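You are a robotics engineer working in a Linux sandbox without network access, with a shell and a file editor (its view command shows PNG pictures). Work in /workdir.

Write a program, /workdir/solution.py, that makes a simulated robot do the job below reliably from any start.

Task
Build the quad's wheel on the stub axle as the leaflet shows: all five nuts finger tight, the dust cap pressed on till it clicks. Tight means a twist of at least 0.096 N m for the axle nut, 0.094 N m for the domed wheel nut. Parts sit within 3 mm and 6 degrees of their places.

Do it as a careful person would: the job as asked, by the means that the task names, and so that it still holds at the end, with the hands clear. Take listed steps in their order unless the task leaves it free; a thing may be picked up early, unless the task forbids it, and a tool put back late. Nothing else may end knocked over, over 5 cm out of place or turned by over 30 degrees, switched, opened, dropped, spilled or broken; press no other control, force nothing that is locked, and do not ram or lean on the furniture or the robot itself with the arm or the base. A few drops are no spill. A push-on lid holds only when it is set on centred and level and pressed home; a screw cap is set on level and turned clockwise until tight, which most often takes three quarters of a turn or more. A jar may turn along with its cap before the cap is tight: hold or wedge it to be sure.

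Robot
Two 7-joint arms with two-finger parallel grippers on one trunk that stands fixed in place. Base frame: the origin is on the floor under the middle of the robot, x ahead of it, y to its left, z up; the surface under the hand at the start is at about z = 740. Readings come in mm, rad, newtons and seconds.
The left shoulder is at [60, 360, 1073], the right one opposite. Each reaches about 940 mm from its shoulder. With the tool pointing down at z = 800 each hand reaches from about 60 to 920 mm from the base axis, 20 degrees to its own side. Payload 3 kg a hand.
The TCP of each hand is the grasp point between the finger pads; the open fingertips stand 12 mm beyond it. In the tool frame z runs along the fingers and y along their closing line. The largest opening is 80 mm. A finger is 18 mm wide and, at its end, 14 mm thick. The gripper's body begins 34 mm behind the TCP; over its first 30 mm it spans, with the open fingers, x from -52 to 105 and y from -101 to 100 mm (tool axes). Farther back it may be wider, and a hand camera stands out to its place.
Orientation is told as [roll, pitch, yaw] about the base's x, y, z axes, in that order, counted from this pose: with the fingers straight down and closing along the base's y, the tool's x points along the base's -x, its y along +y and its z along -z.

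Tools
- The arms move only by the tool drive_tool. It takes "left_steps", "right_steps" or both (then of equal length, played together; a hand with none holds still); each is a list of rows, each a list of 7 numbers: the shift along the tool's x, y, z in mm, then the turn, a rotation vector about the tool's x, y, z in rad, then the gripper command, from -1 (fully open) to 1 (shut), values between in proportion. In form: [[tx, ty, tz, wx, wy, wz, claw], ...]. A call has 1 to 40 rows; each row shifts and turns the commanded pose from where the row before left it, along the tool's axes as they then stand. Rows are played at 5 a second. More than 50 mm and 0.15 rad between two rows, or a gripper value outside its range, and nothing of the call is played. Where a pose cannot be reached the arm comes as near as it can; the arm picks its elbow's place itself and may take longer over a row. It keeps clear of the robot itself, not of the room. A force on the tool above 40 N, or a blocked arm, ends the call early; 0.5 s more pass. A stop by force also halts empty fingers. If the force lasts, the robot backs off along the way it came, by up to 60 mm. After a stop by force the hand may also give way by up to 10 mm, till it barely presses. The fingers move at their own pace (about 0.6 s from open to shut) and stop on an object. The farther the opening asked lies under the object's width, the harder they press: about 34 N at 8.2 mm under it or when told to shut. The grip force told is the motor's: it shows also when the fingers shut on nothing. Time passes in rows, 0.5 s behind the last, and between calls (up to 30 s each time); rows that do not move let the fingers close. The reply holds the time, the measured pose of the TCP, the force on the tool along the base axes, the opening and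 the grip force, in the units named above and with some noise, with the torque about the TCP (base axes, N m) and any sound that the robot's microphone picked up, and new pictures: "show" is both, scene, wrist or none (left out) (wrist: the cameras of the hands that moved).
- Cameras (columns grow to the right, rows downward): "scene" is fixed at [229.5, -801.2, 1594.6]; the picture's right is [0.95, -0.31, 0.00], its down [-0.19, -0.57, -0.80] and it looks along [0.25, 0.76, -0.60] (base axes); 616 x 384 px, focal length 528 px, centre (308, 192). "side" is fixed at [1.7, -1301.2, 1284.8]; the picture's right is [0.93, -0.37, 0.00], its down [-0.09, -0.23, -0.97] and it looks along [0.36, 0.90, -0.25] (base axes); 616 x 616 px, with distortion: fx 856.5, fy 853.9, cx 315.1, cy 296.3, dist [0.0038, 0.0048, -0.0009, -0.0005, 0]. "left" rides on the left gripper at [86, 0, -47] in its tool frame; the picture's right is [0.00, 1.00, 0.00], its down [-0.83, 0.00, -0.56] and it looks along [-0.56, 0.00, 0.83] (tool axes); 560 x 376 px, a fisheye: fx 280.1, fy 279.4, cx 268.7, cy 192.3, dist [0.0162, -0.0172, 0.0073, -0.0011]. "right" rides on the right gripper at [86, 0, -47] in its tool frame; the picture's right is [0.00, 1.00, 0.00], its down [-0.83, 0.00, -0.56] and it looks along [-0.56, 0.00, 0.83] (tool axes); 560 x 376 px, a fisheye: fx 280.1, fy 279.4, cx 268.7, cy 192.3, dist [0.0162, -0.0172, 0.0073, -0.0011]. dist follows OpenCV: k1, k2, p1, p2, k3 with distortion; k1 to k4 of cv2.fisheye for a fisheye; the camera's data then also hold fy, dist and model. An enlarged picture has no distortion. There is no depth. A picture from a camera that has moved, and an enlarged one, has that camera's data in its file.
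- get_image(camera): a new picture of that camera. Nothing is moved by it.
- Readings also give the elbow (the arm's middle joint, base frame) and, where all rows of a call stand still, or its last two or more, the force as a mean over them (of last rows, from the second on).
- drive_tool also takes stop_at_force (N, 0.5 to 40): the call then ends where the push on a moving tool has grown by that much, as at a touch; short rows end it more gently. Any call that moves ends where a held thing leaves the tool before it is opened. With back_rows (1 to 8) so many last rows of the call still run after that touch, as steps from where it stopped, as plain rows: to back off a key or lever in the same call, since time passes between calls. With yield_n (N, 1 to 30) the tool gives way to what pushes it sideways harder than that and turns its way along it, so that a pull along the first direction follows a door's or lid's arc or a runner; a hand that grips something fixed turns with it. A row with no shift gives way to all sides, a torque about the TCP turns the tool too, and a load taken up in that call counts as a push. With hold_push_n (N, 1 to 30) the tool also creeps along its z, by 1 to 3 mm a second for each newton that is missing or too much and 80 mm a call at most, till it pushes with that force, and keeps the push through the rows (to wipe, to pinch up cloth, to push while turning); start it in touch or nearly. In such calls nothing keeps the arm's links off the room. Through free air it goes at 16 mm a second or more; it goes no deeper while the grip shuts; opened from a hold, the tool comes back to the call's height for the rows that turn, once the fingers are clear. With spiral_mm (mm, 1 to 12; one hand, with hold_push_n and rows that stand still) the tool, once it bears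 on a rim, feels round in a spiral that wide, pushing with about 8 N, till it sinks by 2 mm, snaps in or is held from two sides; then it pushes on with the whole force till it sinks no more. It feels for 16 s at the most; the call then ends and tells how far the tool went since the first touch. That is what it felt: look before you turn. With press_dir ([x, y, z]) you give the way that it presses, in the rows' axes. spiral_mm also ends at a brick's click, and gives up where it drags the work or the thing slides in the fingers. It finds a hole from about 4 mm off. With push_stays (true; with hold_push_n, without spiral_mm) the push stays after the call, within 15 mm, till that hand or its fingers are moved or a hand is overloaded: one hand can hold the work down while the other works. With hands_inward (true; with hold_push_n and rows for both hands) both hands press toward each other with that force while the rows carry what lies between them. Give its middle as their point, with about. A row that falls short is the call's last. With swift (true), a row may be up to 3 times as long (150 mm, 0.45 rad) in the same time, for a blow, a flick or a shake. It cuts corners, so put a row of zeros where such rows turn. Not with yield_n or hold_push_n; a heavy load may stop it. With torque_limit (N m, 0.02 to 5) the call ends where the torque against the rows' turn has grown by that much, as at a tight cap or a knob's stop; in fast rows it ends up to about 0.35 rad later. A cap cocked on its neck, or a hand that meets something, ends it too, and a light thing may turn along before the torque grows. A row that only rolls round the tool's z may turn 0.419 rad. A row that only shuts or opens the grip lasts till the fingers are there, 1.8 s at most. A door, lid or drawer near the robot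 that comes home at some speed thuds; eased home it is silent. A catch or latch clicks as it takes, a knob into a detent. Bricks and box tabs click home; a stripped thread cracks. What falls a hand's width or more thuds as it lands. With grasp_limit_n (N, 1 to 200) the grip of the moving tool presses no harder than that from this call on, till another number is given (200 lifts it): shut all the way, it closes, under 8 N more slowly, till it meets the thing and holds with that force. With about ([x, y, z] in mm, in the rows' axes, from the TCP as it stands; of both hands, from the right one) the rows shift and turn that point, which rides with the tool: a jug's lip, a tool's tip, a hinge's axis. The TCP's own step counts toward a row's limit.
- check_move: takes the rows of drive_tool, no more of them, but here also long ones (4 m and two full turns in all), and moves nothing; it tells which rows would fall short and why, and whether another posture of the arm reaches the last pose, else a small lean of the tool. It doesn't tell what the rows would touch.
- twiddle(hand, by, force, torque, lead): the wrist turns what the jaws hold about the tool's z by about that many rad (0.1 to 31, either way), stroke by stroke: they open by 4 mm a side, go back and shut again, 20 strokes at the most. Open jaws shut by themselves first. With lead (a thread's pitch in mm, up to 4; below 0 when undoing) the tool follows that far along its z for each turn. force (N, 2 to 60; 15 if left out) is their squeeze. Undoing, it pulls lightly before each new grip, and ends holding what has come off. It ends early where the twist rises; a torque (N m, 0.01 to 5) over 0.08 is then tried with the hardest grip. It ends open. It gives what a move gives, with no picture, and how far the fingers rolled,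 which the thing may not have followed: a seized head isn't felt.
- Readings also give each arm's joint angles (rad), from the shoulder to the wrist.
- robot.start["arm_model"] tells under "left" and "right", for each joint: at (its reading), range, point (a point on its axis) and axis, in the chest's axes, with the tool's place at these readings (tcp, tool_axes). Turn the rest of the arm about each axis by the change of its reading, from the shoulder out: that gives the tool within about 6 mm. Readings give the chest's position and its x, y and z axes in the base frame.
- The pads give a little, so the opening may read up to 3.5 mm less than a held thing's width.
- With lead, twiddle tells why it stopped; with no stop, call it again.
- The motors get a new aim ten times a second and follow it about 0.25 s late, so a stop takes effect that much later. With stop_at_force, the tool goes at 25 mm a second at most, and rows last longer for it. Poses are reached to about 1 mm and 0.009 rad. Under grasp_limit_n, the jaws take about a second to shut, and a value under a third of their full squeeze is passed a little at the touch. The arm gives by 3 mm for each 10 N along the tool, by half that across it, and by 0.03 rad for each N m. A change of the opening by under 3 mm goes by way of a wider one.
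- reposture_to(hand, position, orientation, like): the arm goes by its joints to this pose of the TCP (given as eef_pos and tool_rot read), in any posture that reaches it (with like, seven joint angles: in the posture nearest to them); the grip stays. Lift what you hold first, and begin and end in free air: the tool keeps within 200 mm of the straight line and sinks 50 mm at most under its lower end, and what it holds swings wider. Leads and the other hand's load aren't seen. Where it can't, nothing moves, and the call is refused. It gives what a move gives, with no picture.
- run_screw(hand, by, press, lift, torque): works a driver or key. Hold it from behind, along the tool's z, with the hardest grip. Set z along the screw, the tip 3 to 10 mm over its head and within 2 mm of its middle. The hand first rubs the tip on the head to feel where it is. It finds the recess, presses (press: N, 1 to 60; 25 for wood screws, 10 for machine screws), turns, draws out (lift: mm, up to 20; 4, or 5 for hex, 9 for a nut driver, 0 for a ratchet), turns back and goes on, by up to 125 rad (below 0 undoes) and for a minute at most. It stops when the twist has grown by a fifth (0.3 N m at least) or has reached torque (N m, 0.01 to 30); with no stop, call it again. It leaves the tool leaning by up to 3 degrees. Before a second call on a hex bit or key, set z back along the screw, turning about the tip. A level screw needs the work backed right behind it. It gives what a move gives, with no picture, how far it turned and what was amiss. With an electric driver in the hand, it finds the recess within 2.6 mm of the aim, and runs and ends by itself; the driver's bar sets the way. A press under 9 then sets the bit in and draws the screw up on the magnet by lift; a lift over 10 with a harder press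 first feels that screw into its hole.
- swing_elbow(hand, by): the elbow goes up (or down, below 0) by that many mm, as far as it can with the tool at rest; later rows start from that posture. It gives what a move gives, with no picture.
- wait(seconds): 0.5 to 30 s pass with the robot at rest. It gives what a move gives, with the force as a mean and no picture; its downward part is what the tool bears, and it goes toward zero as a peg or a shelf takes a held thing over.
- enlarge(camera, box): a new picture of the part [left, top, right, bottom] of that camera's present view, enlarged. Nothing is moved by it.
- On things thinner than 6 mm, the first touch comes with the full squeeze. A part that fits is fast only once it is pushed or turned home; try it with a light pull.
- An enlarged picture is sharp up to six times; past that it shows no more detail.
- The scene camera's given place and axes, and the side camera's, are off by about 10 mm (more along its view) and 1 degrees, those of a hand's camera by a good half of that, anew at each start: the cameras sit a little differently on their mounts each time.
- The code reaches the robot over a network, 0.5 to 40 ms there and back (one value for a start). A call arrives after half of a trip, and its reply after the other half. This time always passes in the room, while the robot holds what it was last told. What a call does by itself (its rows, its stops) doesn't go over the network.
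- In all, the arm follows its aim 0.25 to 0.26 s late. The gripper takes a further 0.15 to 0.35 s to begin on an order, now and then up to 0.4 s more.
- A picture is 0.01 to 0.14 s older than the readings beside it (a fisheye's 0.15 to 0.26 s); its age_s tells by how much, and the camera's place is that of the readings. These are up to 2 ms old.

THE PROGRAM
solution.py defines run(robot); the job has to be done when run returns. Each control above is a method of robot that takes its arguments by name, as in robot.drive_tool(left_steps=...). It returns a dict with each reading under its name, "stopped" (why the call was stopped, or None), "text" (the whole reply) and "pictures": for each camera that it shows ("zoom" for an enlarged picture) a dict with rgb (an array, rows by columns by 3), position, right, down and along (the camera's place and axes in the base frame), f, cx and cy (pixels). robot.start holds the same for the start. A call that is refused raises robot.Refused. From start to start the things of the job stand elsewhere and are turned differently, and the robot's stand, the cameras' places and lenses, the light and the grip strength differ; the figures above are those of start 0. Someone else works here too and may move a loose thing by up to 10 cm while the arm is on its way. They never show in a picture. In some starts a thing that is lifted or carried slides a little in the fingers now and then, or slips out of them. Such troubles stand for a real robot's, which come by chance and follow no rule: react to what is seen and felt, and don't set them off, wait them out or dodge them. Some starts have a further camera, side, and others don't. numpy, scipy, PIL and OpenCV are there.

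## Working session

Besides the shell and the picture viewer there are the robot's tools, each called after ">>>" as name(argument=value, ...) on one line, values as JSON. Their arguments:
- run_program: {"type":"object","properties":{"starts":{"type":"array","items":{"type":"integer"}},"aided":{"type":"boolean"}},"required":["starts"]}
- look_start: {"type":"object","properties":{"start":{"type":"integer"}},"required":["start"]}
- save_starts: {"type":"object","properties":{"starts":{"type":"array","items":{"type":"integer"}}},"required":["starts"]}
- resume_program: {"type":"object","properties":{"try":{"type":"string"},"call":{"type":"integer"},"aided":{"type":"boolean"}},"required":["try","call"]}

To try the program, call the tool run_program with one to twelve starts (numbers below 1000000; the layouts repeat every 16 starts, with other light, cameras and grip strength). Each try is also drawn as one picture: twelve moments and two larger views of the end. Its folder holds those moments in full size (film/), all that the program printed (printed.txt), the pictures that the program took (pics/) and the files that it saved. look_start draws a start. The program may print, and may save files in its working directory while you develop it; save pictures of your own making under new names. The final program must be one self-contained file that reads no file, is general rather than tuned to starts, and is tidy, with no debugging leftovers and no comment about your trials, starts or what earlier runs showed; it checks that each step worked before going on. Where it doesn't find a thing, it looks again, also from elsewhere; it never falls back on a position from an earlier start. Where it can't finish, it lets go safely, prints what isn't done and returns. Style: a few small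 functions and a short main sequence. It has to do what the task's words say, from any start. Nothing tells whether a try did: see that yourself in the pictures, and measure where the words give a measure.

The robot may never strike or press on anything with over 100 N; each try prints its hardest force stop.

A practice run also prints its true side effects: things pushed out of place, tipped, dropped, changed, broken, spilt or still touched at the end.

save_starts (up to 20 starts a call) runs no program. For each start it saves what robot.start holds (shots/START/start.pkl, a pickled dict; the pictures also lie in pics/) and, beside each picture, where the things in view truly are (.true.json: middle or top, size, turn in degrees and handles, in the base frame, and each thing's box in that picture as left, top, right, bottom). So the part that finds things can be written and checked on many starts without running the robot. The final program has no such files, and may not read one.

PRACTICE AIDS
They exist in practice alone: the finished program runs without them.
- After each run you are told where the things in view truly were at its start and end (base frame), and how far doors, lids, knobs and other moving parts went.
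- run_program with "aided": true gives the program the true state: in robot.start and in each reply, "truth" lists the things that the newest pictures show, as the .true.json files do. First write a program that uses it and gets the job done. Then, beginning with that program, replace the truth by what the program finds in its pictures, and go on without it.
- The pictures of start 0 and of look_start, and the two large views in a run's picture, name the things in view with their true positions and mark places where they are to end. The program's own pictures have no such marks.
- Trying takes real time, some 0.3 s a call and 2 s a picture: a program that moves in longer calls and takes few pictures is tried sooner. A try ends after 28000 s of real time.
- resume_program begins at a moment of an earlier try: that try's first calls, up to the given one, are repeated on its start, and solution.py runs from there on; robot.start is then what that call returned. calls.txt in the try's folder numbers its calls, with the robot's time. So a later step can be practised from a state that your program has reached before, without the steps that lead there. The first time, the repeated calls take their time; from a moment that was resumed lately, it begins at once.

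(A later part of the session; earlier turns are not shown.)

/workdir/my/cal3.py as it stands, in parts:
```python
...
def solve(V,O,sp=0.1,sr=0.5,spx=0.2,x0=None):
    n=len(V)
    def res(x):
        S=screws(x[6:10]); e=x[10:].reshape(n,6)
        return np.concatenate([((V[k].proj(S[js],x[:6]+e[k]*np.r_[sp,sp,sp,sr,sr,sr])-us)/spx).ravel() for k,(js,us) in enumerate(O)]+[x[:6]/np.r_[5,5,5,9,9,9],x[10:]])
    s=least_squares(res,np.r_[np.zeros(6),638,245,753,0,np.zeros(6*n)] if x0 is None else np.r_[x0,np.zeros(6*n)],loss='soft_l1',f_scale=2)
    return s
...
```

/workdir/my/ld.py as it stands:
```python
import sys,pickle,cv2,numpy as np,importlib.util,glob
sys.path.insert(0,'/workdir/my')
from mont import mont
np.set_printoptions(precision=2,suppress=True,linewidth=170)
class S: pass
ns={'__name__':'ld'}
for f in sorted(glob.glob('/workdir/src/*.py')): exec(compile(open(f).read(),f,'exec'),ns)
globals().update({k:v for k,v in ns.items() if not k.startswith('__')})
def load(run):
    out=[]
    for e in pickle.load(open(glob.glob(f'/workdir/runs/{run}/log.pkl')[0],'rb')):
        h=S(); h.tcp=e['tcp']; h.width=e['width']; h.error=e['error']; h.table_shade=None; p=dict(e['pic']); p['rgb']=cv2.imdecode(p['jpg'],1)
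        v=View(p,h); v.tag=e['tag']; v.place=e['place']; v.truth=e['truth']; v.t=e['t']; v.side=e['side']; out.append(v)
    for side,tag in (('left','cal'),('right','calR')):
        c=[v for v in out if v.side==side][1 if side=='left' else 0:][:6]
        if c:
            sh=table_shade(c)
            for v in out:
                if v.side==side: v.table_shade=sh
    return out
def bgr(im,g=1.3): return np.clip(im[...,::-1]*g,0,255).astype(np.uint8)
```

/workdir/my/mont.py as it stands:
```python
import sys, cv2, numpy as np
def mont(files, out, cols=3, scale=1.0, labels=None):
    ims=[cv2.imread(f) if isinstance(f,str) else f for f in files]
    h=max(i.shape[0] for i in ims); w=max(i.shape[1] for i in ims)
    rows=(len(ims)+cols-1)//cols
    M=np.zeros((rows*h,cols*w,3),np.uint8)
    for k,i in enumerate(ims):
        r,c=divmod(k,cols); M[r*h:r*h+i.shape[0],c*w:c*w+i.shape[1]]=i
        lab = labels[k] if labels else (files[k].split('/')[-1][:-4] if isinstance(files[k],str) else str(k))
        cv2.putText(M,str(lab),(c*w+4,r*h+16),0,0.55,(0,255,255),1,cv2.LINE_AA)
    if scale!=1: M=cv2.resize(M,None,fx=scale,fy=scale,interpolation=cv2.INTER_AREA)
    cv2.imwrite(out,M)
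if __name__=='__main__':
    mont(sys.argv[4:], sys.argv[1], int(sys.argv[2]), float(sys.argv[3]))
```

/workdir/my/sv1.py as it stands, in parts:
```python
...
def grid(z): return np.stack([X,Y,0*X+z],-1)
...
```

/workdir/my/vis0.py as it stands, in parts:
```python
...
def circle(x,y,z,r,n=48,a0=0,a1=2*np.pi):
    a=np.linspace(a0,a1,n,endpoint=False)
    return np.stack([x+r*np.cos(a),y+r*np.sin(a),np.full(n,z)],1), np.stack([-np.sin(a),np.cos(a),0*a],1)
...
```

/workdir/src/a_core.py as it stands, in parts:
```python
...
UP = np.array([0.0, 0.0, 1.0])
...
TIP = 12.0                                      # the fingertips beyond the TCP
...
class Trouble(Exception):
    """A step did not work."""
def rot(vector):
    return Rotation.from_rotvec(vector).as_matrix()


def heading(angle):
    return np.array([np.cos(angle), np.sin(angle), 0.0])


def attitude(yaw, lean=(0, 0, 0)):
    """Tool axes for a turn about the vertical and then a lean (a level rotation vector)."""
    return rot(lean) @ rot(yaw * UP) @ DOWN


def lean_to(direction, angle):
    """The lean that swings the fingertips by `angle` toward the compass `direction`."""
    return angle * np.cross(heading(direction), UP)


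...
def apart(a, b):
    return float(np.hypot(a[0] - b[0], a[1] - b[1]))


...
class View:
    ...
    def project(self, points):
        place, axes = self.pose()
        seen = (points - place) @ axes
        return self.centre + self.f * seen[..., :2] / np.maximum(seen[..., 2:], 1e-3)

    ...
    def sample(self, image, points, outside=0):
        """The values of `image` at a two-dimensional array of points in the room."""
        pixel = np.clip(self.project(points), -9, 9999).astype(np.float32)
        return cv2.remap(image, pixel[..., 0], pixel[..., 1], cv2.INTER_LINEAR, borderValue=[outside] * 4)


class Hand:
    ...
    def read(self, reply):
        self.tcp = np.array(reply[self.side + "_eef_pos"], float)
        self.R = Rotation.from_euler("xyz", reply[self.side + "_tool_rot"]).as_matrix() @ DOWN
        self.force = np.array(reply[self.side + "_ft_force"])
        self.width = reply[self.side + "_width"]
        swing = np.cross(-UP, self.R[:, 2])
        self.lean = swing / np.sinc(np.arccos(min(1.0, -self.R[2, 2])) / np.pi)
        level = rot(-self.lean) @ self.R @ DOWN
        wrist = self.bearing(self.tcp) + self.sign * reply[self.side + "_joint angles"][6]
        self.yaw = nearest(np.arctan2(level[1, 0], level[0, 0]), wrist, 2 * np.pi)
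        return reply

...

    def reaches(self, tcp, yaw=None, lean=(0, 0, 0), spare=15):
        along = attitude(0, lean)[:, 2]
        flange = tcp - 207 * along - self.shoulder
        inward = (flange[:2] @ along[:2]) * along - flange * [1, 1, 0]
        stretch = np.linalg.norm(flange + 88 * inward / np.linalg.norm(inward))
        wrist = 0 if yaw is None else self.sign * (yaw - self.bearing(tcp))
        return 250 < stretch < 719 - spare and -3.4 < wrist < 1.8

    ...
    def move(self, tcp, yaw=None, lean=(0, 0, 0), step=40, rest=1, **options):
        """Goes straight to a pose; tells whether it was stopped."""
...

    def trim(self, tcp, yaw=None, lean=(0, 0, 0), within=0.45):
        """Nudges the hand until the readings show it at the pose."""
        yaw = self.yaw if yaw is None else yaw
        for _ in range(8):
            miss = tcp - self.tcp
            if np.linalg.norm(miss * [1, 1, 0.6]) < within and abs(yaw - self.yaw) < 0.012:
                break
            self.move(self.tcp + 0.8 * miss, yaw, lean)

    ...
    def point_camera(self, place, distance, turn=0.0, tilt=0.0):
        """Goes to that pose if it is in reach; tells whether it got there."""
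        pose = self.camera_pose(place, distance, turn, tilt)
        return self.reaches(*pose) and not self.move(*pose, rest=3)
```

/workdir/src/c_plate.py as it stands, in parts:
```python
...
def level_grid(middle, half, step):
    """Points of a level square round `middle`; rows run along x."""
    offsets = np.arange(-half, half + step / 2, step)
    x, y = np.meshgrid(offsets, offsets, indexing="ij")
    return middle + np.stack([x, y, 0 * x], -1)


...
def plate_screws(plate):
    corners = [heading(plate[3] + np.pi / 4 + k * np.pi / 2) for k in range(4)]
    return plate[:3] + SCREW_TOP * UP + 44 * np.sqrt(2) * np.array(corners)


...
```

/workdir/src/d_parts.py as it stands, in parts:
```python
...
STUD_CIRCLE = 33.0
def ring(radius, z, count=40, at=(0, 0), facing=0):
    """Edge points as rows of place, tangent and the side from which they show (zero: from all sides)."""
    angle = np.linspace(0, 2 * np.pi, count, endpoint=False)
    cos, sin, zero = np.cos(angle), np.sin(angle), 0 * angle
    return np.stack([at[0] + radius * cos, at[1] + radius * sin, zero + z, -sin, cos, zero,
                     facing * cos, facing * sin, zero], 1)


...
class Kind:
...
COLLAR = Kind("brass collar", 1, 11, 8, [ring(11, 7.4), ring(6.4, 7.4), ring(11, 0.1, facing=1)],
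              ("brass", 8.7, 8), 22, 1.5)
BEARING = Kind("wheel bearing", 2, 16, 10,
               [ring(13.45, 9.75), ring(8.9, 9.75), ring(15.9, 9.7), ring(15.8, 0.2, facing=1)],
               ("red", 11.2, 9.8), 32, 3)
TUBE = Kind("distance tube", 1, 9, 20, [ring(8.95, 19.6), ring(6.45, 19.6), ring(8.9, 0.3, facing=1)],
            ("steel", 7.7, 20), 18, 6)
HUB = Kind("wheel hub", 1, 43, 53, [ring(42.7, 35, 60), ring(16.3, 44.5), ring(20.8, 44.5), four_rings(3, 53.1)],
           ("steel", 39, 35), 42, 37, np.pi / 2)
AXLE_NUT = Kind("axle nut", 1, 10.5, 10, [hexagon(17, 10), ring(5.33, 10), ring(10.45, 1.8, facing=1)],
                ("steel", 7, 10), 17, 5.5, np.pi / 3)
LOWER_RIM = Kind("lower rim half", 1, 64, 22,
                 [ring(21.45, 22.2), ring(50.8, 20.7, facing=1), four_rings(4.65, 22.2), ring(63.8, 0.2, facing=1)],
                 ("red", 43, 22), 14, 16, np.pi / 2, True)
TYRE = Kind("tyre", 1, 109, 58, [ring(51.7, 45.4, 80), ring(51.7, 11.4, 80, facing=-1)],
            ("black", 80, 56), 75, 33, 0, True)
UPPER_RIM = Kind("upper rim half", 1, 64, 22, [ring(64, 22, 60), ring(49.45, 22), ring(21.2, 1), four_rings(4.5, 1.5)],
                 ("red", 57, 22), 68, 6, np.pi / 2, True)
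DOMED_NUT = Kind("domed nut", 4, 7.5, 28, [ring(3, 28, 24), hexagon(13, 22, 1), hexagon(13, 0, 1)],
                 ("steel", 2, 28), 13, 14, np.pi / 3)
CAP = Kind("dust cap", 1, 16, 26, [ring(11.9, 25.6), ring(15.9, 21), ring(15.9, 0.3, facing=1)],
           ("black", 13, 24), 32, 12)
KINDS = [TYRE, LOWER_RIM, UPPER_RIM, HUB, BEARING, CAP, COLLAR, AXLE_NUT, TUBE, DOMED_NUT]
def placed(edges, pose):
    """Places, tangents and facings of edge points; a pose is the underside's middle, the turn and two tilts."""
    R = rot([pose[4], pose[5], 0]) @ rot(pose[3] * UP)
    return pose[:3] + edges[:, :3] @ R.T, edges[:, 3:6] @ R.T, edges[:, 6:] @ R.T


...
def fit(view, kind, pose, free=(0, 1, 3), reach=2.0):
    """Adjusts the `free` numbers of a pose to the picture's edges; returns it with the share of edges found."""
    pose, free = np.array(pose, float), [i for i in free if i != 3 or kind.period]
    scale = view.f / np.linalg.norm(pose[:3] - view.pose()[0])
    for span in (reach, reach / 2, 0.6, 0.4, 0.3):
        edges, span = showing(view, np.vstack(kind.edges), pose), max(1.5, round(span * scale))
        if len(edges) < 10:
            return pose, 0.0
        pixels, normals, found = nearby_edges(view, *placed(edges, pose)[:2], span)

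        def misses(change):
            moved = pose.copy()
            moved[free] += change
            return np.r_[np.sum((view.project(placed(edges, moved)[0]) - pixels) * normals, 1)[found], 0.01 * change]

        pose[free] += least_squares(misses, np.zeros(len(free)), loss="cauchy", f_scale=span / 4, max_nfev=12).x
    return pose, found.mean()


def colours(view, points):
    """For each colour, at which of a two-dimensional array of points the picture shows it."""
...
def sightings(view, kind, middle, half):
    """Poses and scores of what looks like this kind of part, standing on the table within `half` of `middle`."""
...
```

View /workdir/my/m1.png

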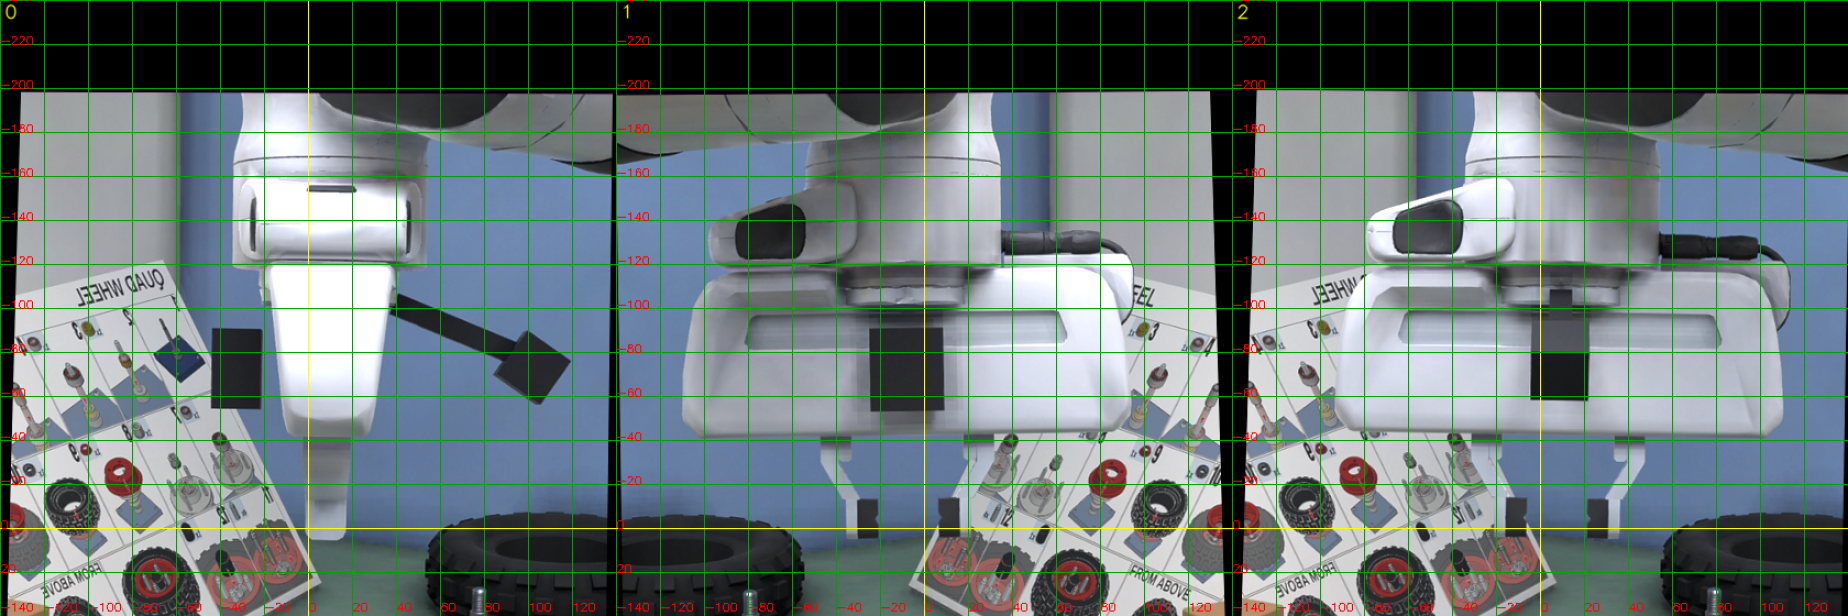

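```bash
cd /workdir; python3 - <<'E'
s=open('/workdir/src/a_core.py').read()
s=s.replace("    return Rotation.from_rotvec(vector).as_matrix()","    return cv2.Rodrigues(np.array(vector, float))[0]")
s=s.replace('''        self.width = reply[self.side + "_width"]
''','''        self.twist = -reply[self.side + "_wrist_torque"][2]
        self.width, self.said = reply[self.side + "_width"], reply["text"]
''')
s=s.replace("spare=15","spare=8")
s=s.replace('''    def trim(self''','''    def go(self, tcp, yaw=None, lean=(0, 0, 0), step=40, rest=1):
        """A move through free air. A fast one may outrun the joints, so it is tried again more slowly."""
        for pace in (step, step / 3):
            if not self.move(tcp, yaw, lean, pace, rest):
                return
            if np.linalg.norm(self.force) > 15:
                break
        raise Trouble(f"the {self.side} arm was stopped on its way")

    def rise(self, z, step=30):
        self.go([*self.tcp[:2], max(z, self.tcp[2])], lean=self.lean, step=step, rest=0)

    def lower(self, z, force, step=4):
        """Goes down to a height or to a touch; tells whether it touched."""
        return self.move([*self.tcp[:2], z], lean=self.lean, step=step, stop_at_force=force)

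    def trim(self''')
s=s.replace('''        return self.reaches(*pose) and not self.move(*pose, rest=3)
''','''        if self.reaches(*pose, spare=15):
            self.go(*pose, rest=3)
        return self.reaches(*pose, spare=15)
''').replace("tells whether it got there.\"\"\"\n        pose","tells whether it is.\"\"\"\n        pose")
open('/workdir/src/a_core.py','w').write(s)
s=open('/workdir/src/d_parts.py').read()
a=s.index("\n        def misses(change):"); b=s.index("    return pose, found.mean()")
s=s[:a]+'''        now, *nudged = [np.sum((view.project(placed(edges, pose + nudge)[0]) - pixels) * normals, 1)[found]
                        for nudge in [0, *1e-3 * np.eye(6)[free]]]
        slopes, change = (nudged - now).T * 1e3, np.zeros(len(free))
        for _ in range(8):
            weighted = slopes.T / (1 + ((now + slopes @ change) * 4 / span) ** 2)
            change = -np.linalg.solve(weighted @ slopes + 0.01 * np.eye(len(free)), weighted @ now)
        pose[free] += change
'''+s[b:]
s=s.replace("[ring(11.9, 25.6), ring(15.9, 21), ring(15.9, 0.3, facing=1)]","[ring(15.9, 21), ring(15.9, 0.3, facing=1)]")
s=s.replace("42, 37, np.pi / 2)","42, 36.5, np.pi / 2)")
open('/workdir/src/d_parts.py','w').write(s)
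E
cat > src/e_bench.py <<'E'

# ---------------------------------------------------------------- the bench: what lies where, and where a hand fits

CELL = 3.0                                      # the grain of the bench's map
TILES = [(110, 230), (110, 30), (110, -170), (110, -370), (-110, -370), (-110, -170), (-110, 30), (-110, 230)]


@dataclass(eq=False)
class Part:
    kind: Kind
    pose: np.ndarray


@dataclass
class Grasp:
    hand: Hand
    tcp: np.ndarray
    yaw: float
    lean: np.ndarray
    gap: float                                  # to the nearest thing in the way


def opening(kind):
    """How far the fingers are open on their way to a part."""
    return max(0, kind.width - 14) if kind.inside else kind.width + 12


def hand_outline(width):
    """Points on the fingers, the gripper's body, the camera and the wrist, in tool axes."""
    def block(xs, ys, zs):
        return [(x, y, z) for x in xs for y in ys for z in zs]

    def pair(*ys):
        return [side * (width / 2 + y) for y in ys for side in (-1, 1)]

    body = np.linspace(-101, 101, 13)
    return np.array(block((-9, 0, 9), pair(0, 7, 14), (TIP, 4, -5)) + block((-10, 10), pair(10, 21), (-15,))
                    + block((-10, 10), pair(27), (-25,)) + block((-19, 19), body, (-34,))
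                    + block((-28, 28), body[::2], (-110,)) + block((-52, -30), (-17, 0, 17), (-47, -84))
                    + block((96,), (-13, 13), (-49,)) + block((77, 110), (-13, 13), (-66,))
                    + [*ring(46, -113, 12)[:, :3], *ring(60, -200, 12)[:, :3]])


class Bench:
    def __init__(self, plate):
        self.plate, self.axle = plate, plate[:3]
        self.parts = []                         # the loose ones
        self.wheel = (14, 84)                   # radius and height of what stands on the plate
        self.grid = level_grid(self.axle + [30, -90, 0], 540, CELL)
        self.bare = np.zeros(self.grid.shape[:2], bool)

    def take_stock(self, views, kinds):
        """Adds missing parts of these kinds from the views, the best matches first."""
        found = [(score, Part(kind, pose)) for kind in kinds for wide, tile, middle in views
                 for pose, score in sightings(wide if kind.radius > 40 else tile, kind, middle, 135)]
        for score, part in sorted(found, key=lambda match: -match[0]):
            kind, pose = part.kind, part.pose
            on_plate = abs((pose[:3] - self.axle) @ rot(self.plate[3] * UP)).max() < 54 + kind.radius / 2
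            taken = any(apart(pose, other.pose) < kind.radius + other.kind.radius - 4 for other in self.parts)
            if score > 0.66 and not on_plate and not taken and self.missing(kind):
                self.parts.append(part)
                print("FOUND", kind.name, pose[:4], round(score, 2))  # dev

    def missing(self, kind):
        return self.due[kind] - sum(part.kind is kind for part in self.parts)

    def map_floor(self, views):
        """Notes where the bare table shows, and how far each spot is from low and from tall foreign things."""
        for wide, _, _ in views:
            seen = colours(wide, self.grid)
            self.bare |= seen["table"] | ndimage.binary_opening(seen["tape"], np.ones((17, 1)))
        for place, radius in [(self.axle, 76)] + [(part.pose, part.kind.radius) for part in self.parts]:
            self.bare |= np.linalg.norm(self.grid[..., :2] - place[:2], axis=2) < radius + 8
        self.bare = ~ndimage.binary_opening(~self.bare, np.ones((2, 2)))
        before_table = (np.cumsum(self.bare, 0) == 0) & (self.bare.sum(0) > 30)
        things, count = ndimage.label(~self.bare & ~before_table)
        tall = (np.bincount(things.ravel()) * CELL ** 2 > 1200)[things] & (things > 0)
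        self.from_tall, self.from_low, self.from_edge = (
            ndimage.distance_transform_edt(~where, CELL) for where in (tall, (things > 0) & ~tall, ~self.bare))

    def lookup(self, distances, points):
        cells = (points[..., :2] - self.grid[0, 0, :2]) / CELL
        return ndimage.map_coordinates(distances, np.moveaxis(cells, -1, 0), order=1, mode="nearest")

    def posts(self, without=None, wheel=None):
        """The known things as upright cylinders: x, y, radius, height."""
        corners = [(*screw[:2], 14, 14) for screw in plate_screws(self.plate)]
        return ([(*self.axle[:2], *(wheel or self.wheel)), (*self.axle[:2], 60, 13)] + corners
                + [(*p.pose[:2], p.kind.radius, p.kind.height) for p in self.parts if p is not without])

    def gaps(self, points, posts):
        """How far points are from everything but the table top."""
        x, y, radius, top = np.array(posts).T
        z = points[..., 2] - self.axle[2]
        level = np.hypot(points[..., :1] - x, points[..., 1:2] - y) - radius
        return np.min([np.maximum(level, z[..., None] - top).min(-1), self.lookup(self.from_tall, points),
                       np.maximum(self.lookup(self.from_low, points), z - 25)], 0)

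    def grasp(self, hand, kind, pose, posts, tilts=(0,)):
        """The roomiest way for this hand to take a part at a pose, leaning as little as it can; or None."""
        bearing = hand.bearing(pose)
        yaws = bearing + np.arange(-40, 41) * np.pi / 36
        if kind is HUB:
            posts = posts + [(*stud[:2], 0, HUB.height) for stud in studs(pose)]
        elif kind is UPPER_RIM:
            yaws = pose[3] + np.pi / 4 + np.arange(-6, 6) * np.pi / 2
        elif kind in (AXLE_NUT, DOMED_NUT):
            yaws = pose[3] + np.arange(-16, 16) * np.pi / 6
        outline = np.vstack([hand_outline(opening(kind)), hand_outline(kind.width)[:54]])
        best, best_worth = None, -np.inf
        for tilt in tilts:
            for yaw in yaws:
                lean = lean_to(yaw, tilt)
                R = attitude(yaw, lean)
                tcp = pose[:3] + (kind.tips + 9 * abs(np.sin(tilt))) * UP - TIP * R[:, 2]
                if hand.reaches(tcp, yaw, lean):
                    points = tcp + outline @ R.T
                    gap = min(self.gaps(points, posts).min(), 15 + points[54:-54, 2].min() - self.axle[2] - 20)
                    worth = min(gap, 14) - 8 * abs(tilt) - 0.6 * abs(yaw - bearing + 0.3 * hand.sign)
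                    if worth > best_worth:
                        best, best_worth = Grasp(hand, tcp, yaw, lean, gap), worth
        return best


def studs(pose):
    return [pose[:3] + STUD_CIRCLE * heading(pose[3] + k * np.pi / 2) for k in range(4)]

E
cat > my/sv4.py <<'E'
import sys,time; sys.path.insert(0,'/workdir/my')
from ld import *
class R: start=pickle.load(open('/workdir/shots/0/start.pkl','rb'))
L,Rh=Hand(R,'left'),Hand(R,'right'); out=[]
TILTS=(0.2,-0.2,0.35,-0.35,0.5,-0.5,0.6,-0.6)
for run in sys.argv[1:]:
    V=load(run); t=time.time(); T=[v for v in V if v.tag=='tile']; W=[v for v in V if v.tag=='wide']
    A=T[0].place*0; A=np.mean([v.place for v in T],0)+[0,70,0]
    b=Bench(np.r_[A,0]); b.due={k:k.count for k in KINDS}; views=[(w,v,v.place) for w,v in zip(W,T)]
    ns['print']=lambda *a:None
    b.take_stock(views,KINDS); b.map_floor(views); print(run,A,'time',round(time.time()-t,1),'missing',[k.name for k in KINDS if b.missing(k)])
    im=np.zeros(b.bare.shape+(3,),np.uint8); im[b.bare]=(60,120,60); im[b.from_low==0]=(0,200,255); im[b.from_tall==0]=(60,60,200); im=cv2.resize(im,None,fx=1.3,fy=1.3,interpolation=0)
    for p in b.parts:
        c=(p.pose[:2]-b.grid[0,0,:2])/CELL*1.3; cv2.circle(im,(int(c[1]),int(c[0])),int(p.kind.radius/CELL*1.3),(255,255,255),1)
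    out.append(im); t=time.time()
    order=[COLLAR,BEARING,TUBE,HUB,AXLE_NUT,LOWER_RIM,TYRE,UPPER_RIM,DOMED_NUT,CAP]
    for p in sorted(b.parts,key=lambda p:order.index(p.kind)):
        g=b.grasp(L,p.kind,p.pose,b.posts(p)); s=''
        if g is None or g.gap<6:
            for h in (L,Rh):
                q=b.grasp(h,p.kind,p.pose,b.posts(p),(0,)+TILTS)
                s+=f" | {h.side} "+(f"gap {q.gap:.1f} tilt {np.linalg.norm(q.lean):.2f} rel {q.yaw-h.bearing(p.pose):.2f}" if q else 'none')
            print('   ',p.kind.name,p.pose[:2].round(),g and round(g.gap,1),s)
        b.parts.remove(p)
    print('    plan time',round(time.time()-t,1))
mont(out,'/workdir/my/m1.png',4,1)
E
python3 my/sv4.py 016_start14 016_start1 016_start6 016_start12
```

```text
016_start14 [737.85 295.22 739.85] time 24.2 missing []
    distance tube [882. 279.] None  | left gap 14.3 tilt 0.20 rel -0.26 | right none
    wheel hub [833.  -9.] None  | left gap 2.8 tilt 0.35 rel -0.09 | right gap 0.0 tilt 0.35 rel 0.26
    plan time 1.2
016_start1 [537.95 245.4  739.75] time 23.0 missing []
    domed nut [697. -63.] 0.0  | left gap 9.6 tilt 0.50 rel 0.16 | right gap 9.6 tilt 0.50 rel -0.87
    plan time 0.7
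016_start6 [737.73 295.23 739.8 ] time 22.1 missing ['wheel bearing']
    wheel bearing [622. 427.] 6.0  | left gap 14.9 tilt 0.20 rel -0.26 | right none
    wheel hub [828. -22.] None  | left gap 5.9 tilt 0.60 rel -0.17 | right gap 6.0 tilt 0.60 rel -1.05
    lower rim half [860. 125.] None  | left gap 29.8 tilt 0.35 rel -0.26 | right none
    domed nut [660. -82.] 0.0  | left gap 0.0 tilt 0.00 rel -0.12 | right gap 0.4 tilt 0.00 rel 0.39
    domed nut [569. -60.] 5.5  | left gap 5.5 tilt 0.00 rel 0.86 | right gap 5.5 tilt 0.00 rel -0.36
    dust cap [866. 263.] None  | left gap 19.1 tilt 0.20 rel -0.52 | right none
    plan time 1.9
016_start12 [588.12 295.09 739.94] time 25.9 missing []
    domed nut [742. -37.] 0.0  | left gap 0.0 tilt 0.00 rel -0.56 | right gap 0.0 tilt 0.00 rel 0.04
    domed nut [376. 125.] 0.0  | left gap 17.4 tilt 0.50 rel 0.30 | right gap 17.4 tilt 0.50 rel 1.81
    plan time 0.9
```

View /workdir/my/m1.png

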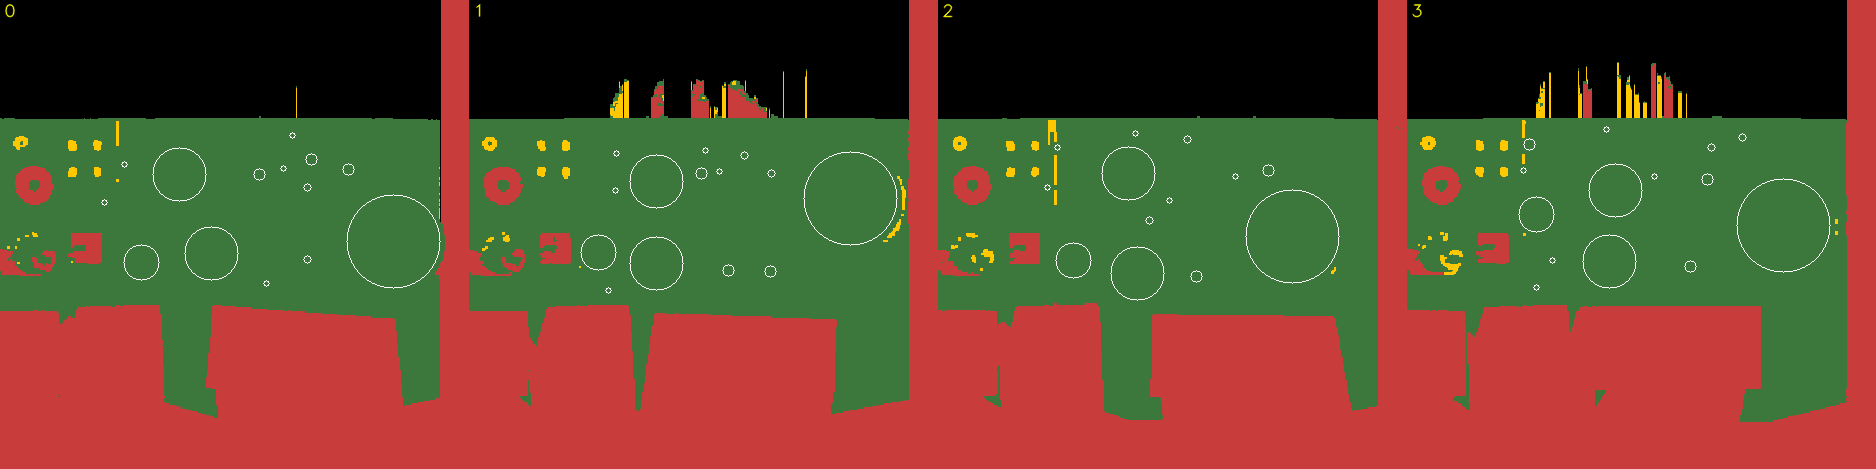

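```bash
cd /workdir; python3 - <<'E'
import sys; sys.path.insert(0,'/workdir/my')
from ld import *
for run in ('016_start14','016_start1','016_start6','016_start12'):
    V=load(run); W=[v for v in V if v.tag=='wide']; A=np.mean([v.place for v in W],0)+[0,70,0]
    for v in (W[3],W[4],W[5]):
        P=(A+np.array([[[-150,y,0] for y in np.arange(-420,-320,3.)]]))
        sh=(np.log(v.sample(v.soft,P)+5)-v.table_shade)[0]; i=np.argmax(sh[:,1]-sh[:,2]); 
        f=lambda s:f"rg {s[0]-s[1]:.2f} gb {s[1]-s[2]:.2f} br {s.mean():.2f}"
        b=(np.log(v.sample(v.soft,A+np.array([[[260,-400,0],[45,-410,0]]]))+5)-v.table_shade)[0]
        print(run,'tape',round(P[0,i,1]-A[1]),f(sh[i]),'| box',f(b[0]),'| base',f(b[1]))
E
```

```text
016_start14 tape -372 rg 0.30 gb 0.74 br 0.29 | box rg 0.41 gb 0.17 br 0.26 | base rg 0.19 gb -0.18 br 0.13
016_start14 tape -372 rg 0.31 gb 0.67 br 0.28 | box rg 0.17 gb -0.08 br 0.42 | base rg 0.42 gb 0.29 br -0.39
016_start14 tape -372 rg 0.30 gb 0.69 br 0.37 | box rg 0.13 gb -0.18 br -3.08 | base rg 0.43 gb 0.29 br -0.28
016_start1 tape -321 rg 0.03 gb -0.02 br 0.17 | box rg 0.40 gb 0.17 br 0.22 | base rg 0.17 gb -0.18 br 0.30
016_start1 tape -369 rg 0.29 gb 0.69 br 0.21 | box rg 0.16 gb -0.07 br 0.36 | base rg 0.41 gb 0.28 br -0.48
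016_start1 tape -372 rg 0.26 gb 0.70 br 0.28 | box rg 0.12 gb -0.19 br -3.28 | base rg 0.41 gb 0.28 br -0.29
016_start6 tape -369 rg 0.29 gb 0.67 br 0.21 | box rg 0.40 gb 0.17 br 0.17 | base rg 0.19 gb -0.19 br 0.13
016_start6 tape -369 rg 0.30 gb 0.65 br 0.25 | box rg 0.17 gb -0.09 br 0.28 | base rg 0.42 gb 0.26 br -0.45
016_start6 tape -369 rg 0.27 gb 0.61 br 0.38 | box rg 0.12 gb -0.19 br -3.20 | base rg 0.43 gb 0.28 br -0.25
016_start12 tape -372 rg 0.32 gb 0.70 br 0.31 | box rg 0.41 gb 0.17 br 0.29 | base rg 0.34 gb -0.14 br 0.04
016_start12 tape -369 rg 0.33 gb 0.63 br 0.31 | box rg 0.18 gb -0.06 br 0.07 | base rg 0.42 gb 0.26 br -0.34
016_start12 tape -372 rg 0.33 gb 0.73 br 0.32 | box rg 0.16 gb -0.13 br -3.08 | base rg 0.43 gb 0.28 br -0.26
```

```bash
cd /workdir; wc -l src/*.py my/*.py; cat src/a_core.py
```

```text
  189 src/a_core.py
   90 src/c_plate.py
  171 src/d_parts.py
  127 src/e_bench.py
   36 my/cal0.py
   29 my/cal1.py
   16 my/cal2.py
   31 my/cal3.py
   19 my/cal4.py
   31 my/cal5.py
    6 my/cl.py
  164 my/core1.py
   23 my/dev.py
   22 my/geo.py
   20 my/geo2.py
   29 my/geo3.py
   21 my/ld.py
   57 my/lib0.py
   14 my/mont.py
    5 my/show1.py
   28 my/steps1.py
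   18 my/sv1.py
   13 my/sv2.py
   12 my/sv3.py
   26 my/sv4.py
   15 my/t1.py
   25 my/t10.py
   11 my/t11.py
   27 my/t2.py
    9 my/t3.py
   37 my/t4.py
    9 my/t5.py
   17 my/t6.py
   20 my/t7.py
   20 my/t8.py
   10 my/t9.py
   55 my/vis0.py
 1452 total
"""Builds the quad's wheel on its stub axle, guided by the wrist cameras and the force readings.

Lengths are in mm, angles in rad, forces in N. Places are in the base frame.
"""
from dataclasses import dataclass

import cv2
import numpy as np
from scipy import ndimage, signal
from scipy.optimize import least_squares
from scipy.spatial.transform import Rotation

UP = np.array([0.0, 0.0, 1.0])
DOWN = np.diag([-1.0, 1.0, -1.0])               # tool axes with the fingers straight down
TIP = 12.0                                      # the fingertips beyond the TCP
LENS = np.array([86.0, 0.0, -47.0])             # the wrist camera's place, in tool axes
LENS_AXES = np.array([[0, 1, 0], [-0.8265, 0, -0.5629], [-0.5629, 0, 0.8265]]).T
LENS_PITCH = 0.598                              # the angle between its view and the fingers


class Trouble(Exception):
    """A step did not work."""


def rot(vector):
    return cv2.Rodrigues(np.array(vector, float))[0]


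def heading(angle):
    return np.array([np.cos(angle), np.sin(angle), 0.0])


def attitude(yaw, lean=(0, 0, 0)):
    """Tool axes for a turn about the vertical and then a lean (a level rotation vector)."""
    return rot(lean) @ rot(yaw * UP) @ DOWN


def lean_to(direction, angle):
    """The lean that swings the fingertips by `angle` toward the compass `direction`."""
    return angle * np.cross(heading(direction), UP)


def nearest(angle, to, period):
    return to + (angle - to + period / 2) % period - period / 2


def apart(a, b):
    return float(np.hypot(a[0] - b[0], a[1] - b[1]))


# ---------------------------------------------------------------- pictures and hands

class View:
    """An enlarged wrist picture with the pose it was taken from."""

    def __init__(self, picture, hand):
        self.rgb, self.f = picture["rgb"], picture["f"]
        self.centre = np.array([picture["cx"], picture["cy"]])
        axes = np.array([picture["right"], picture["down"], picture["along"]]).T
        self.R = Rotation.from_matrix(axes @ LENS_AXES.T).as_matrix()
        self.tcp, self.width, self.error = hand.tcp, hand.width, hand.error
        self.table_shade = hand.table_shade
        self.soft = cv2.GaussianBlur(self.rgb.astype(np.float32), (0, 0), 1.0)
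        self.log = cv2.GaussianBlur(np.log(self.rgb.astype(np.float32) + 25), (0, 0), 0.8)

    def pose(self):
        """The lens's place and axes, corrected by the calibrated mounting error."""
        R = rot([*self.error[6:] / 1000, 0]) @ self.R
        return self.tcp + R @ (LENS + self.error[:3]), R @ LENS_AXES @ rot(self.error[3:6] / 1000)

    def project(self, points):
        place, axes = self.pose()
        seen = (points - place) @ axes
        return self.centre + self.f * seen[..., :2] / np.maximum(seen[..., 2:], 1e-3)

    def holds(self, points):
        return (abs(self.project(points) - np.array(self.rgb.shape[1::-1]) / 2) < len(self.rgb) / 2 - 3).all(-1)

    def sample(self, image, points, outside=0):
        """The values of `image` at a two-dimensional array of points in the room."""
        pixel = np.clip(self.project(points), -9, 9999).astype(np.float32)
        return cv2.remap(image, pixel[..., 0], pixel[..., 1], cv2.INTER_LINEAR, borderValue=[outside] * 4)


class Hand:
    def __init__(self, robot, side):
        self.robot, self.side, self.sign = robot, side, 1 if side == "left" else -1
        self.shoulder = np.add(robot.start["chest position"], robot.start["arm_model"][side]["point"][0])
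        self.error = np.zeros(8)                # camera shift and turn, tilt of the pose readings
        self.table_shade = None                 # the table's colour in this hand's camera
        self.claw = -1.0
        self.read(robot.start)

    def read(self, reply):
        self.tcp = np.array(reply[self.side + "_eef_pos"], float)
        self.R = Rotation.from_euler("xyz", reply[self.side + "_tool_rot"]).as_matrix() @ DOWN
        self.force = np.array(reply[self.side + "_ft_force"])
        self.twist = -reply[self.side + "_wrist_torque"][2]
        self.width, self.said = reply[self.side + "_width"], reply["text"]
        swing = np.cross(-UP, self.R[:, 2])
        self.lean = swing / np.sinc(np.arccos(min(1.0, -self.R[2, 2])) / np.pi)
        level = rot(-self.lean) @ self.R @ DOWN
        wrist = self.bearing(self.tcp) + self.sign * reply[self.side + "_joint angles"][6]
        self.yaw = nearest(np.arctan2(level[1, 0], level[0, 0]), wrist, 2 * np.pi)
        return reply

    def bearing(self, place):
        return np.arctan2(place[1] - self.shoulder[1], place[0] - self.shoulder[0])

    def reaches(self, tcp, yaw=None, lean=(0, 0, 0), spare=8):
        along = attitude(0, lean)[:, 2]
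        flange = tcp - 207 * along - self.shoulder
        inward = (flange[:2] @ along[:2]) * along - flange * [1, 1, 0]
        stretch = np.linalg.norm(flange + 88 * inward / np.linalg.norm(inward))
        wrist = 0 if yaw is None else self.sign * (yaw - self.bearing(tcp))
        return 250 < stretch < 719 - spare and -3.4 < wrist < 1.8

    def drive(self, rows, **options):
        """Plays the rows; tells whether they were stopped."""
        for first in range(0, len(rows), 40):
            steps = [[*map(float, row), self.claw] for row in rows[first:first + 40]]
            if self.read(self.robot.drive_tool(**{self.side + "_steps": steps}, **options))["stopped"]:
                return True
        return False

    def move(self, tcp, yaw=None, lean=(0, 0, 0), step=40, rest=1, **options):
        """Goes straight to a pose; tells whether it was stopped."""
        start = np.r_[self.tcp, self.yaw, self.lean]
        way = np.r_[tcp, self.yaw if yaw is None else yaw, lean] - start
        count = int(max(np.linalg.norm(way[:3]) / step, (abs(way[3]) + np.linalg.norm(way[4:])) / 0.14)) + 1
        rows, R = [], self.R
        for done in range(1, count + 1):
            pose = start + way * done / count
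            after = attitude(pose[3], pose[4:])
            rows.append([*R.T @ way[:3] / count, *Rotation.from_matrix(R.T @ after).as_rotvec()])
            R = after
        return self.drive(rows + [[0] * 6] * rest, **options)

    def go(self, tcp, yaw=None, lean=(0, 0, 0), step=40, rest=1):
        """A move through free air. A fast one may outrun the joints, so it is tried again more slowly."""
        for pace in (step, step / 3):
            if not self.move(tcp, yaw, lean, pace, rest):
                return
            if np.linalg.norm(self.force) > 15:
                break
        raise Trouble(f"the {self.side} arm was stopped on its way")

    def rise(self, z, step=30):
        self.go([*self.tcp[:2], max(z, self.tcp[2])], lean=self.lean, step=step, rest=0)

    def lower(self, z, force, step=4):
        """Goes down to a height or to a touch; tells whether it touched."""
        return self.move([*self.tcp[:2], z], lean=self.lean, step=step, stop_at_force=force)

    def trim(self, tcp, yaw=None, lean=(0, 0, 0), within=0.45):
        """Nudges the hand until the readings show it at the pose."""
        yaw = self.yaw if yaw is None else yaw
        for _ in range(8):
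            miss = tcp - self.tcp
            if np.linalg.norm(miss * [1, 1, 0.6]) < within and abs(yaw - self.yaw) < 0.012:
                break
            self.move(self.tcp + 0.8 * miss, yaw, lean)

    def grip(self, width):
        self.claw = float(np.clip(1 - width / 40, -1, 1))
        self.drive([[0] * 6] * 2)

    def look(self, place, radius):
        """An enlarged picture of the surroundings of a place."""
        seen = ((place - self.tcp) @ self.R - LENS - self.error[:3]) @ LENS_AXES
        off = np.hypot(seen[0], seen[1])
        middle = (269, 192) + 280 * np.arctan2(off, seen[2]) * seen[:2] / max(off, 1e-6)
        half = int(np.clip(280 * np.arctan2(radius, np.linalg.norm(seen)), 45, 188))
        left, top = np.clip(middle - half, 0, (560 - 2 * half, 376 - 2 * half)).astype(int).tolist()
        reply = self.robot.enlarge(camera=self.side, box=[left, top, left + 2 * half, top + 2 * half])
        return View(reply["pictures"]["zoom"], self)

    def camera_pose(self, place, distance, turn, tilt):
        """The pose that looks at a place, turned from the arm's bearing and leaning outward by `tilt`."""
        yaw, lean = self.bearing(place) + self.sign * turn, lean_to(self.bearing(place), tilt)
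        return place - attitude(yaw, lean) @ (LENS + distance * LENS_AXES[:, 2]), yaw, lean

    def point_camera(self, place, distance, turn=0.0, tilt=0.0):
        """Goes to that pose if it is in reach; tells whether it is."""
        pose = self.camera_pose(place, distance, turn, tilt)
        if self.reaches(*pose, spare=15):
            self.go(*pose, rest=3)
        return self.reaches(*pose, spare=15)
```

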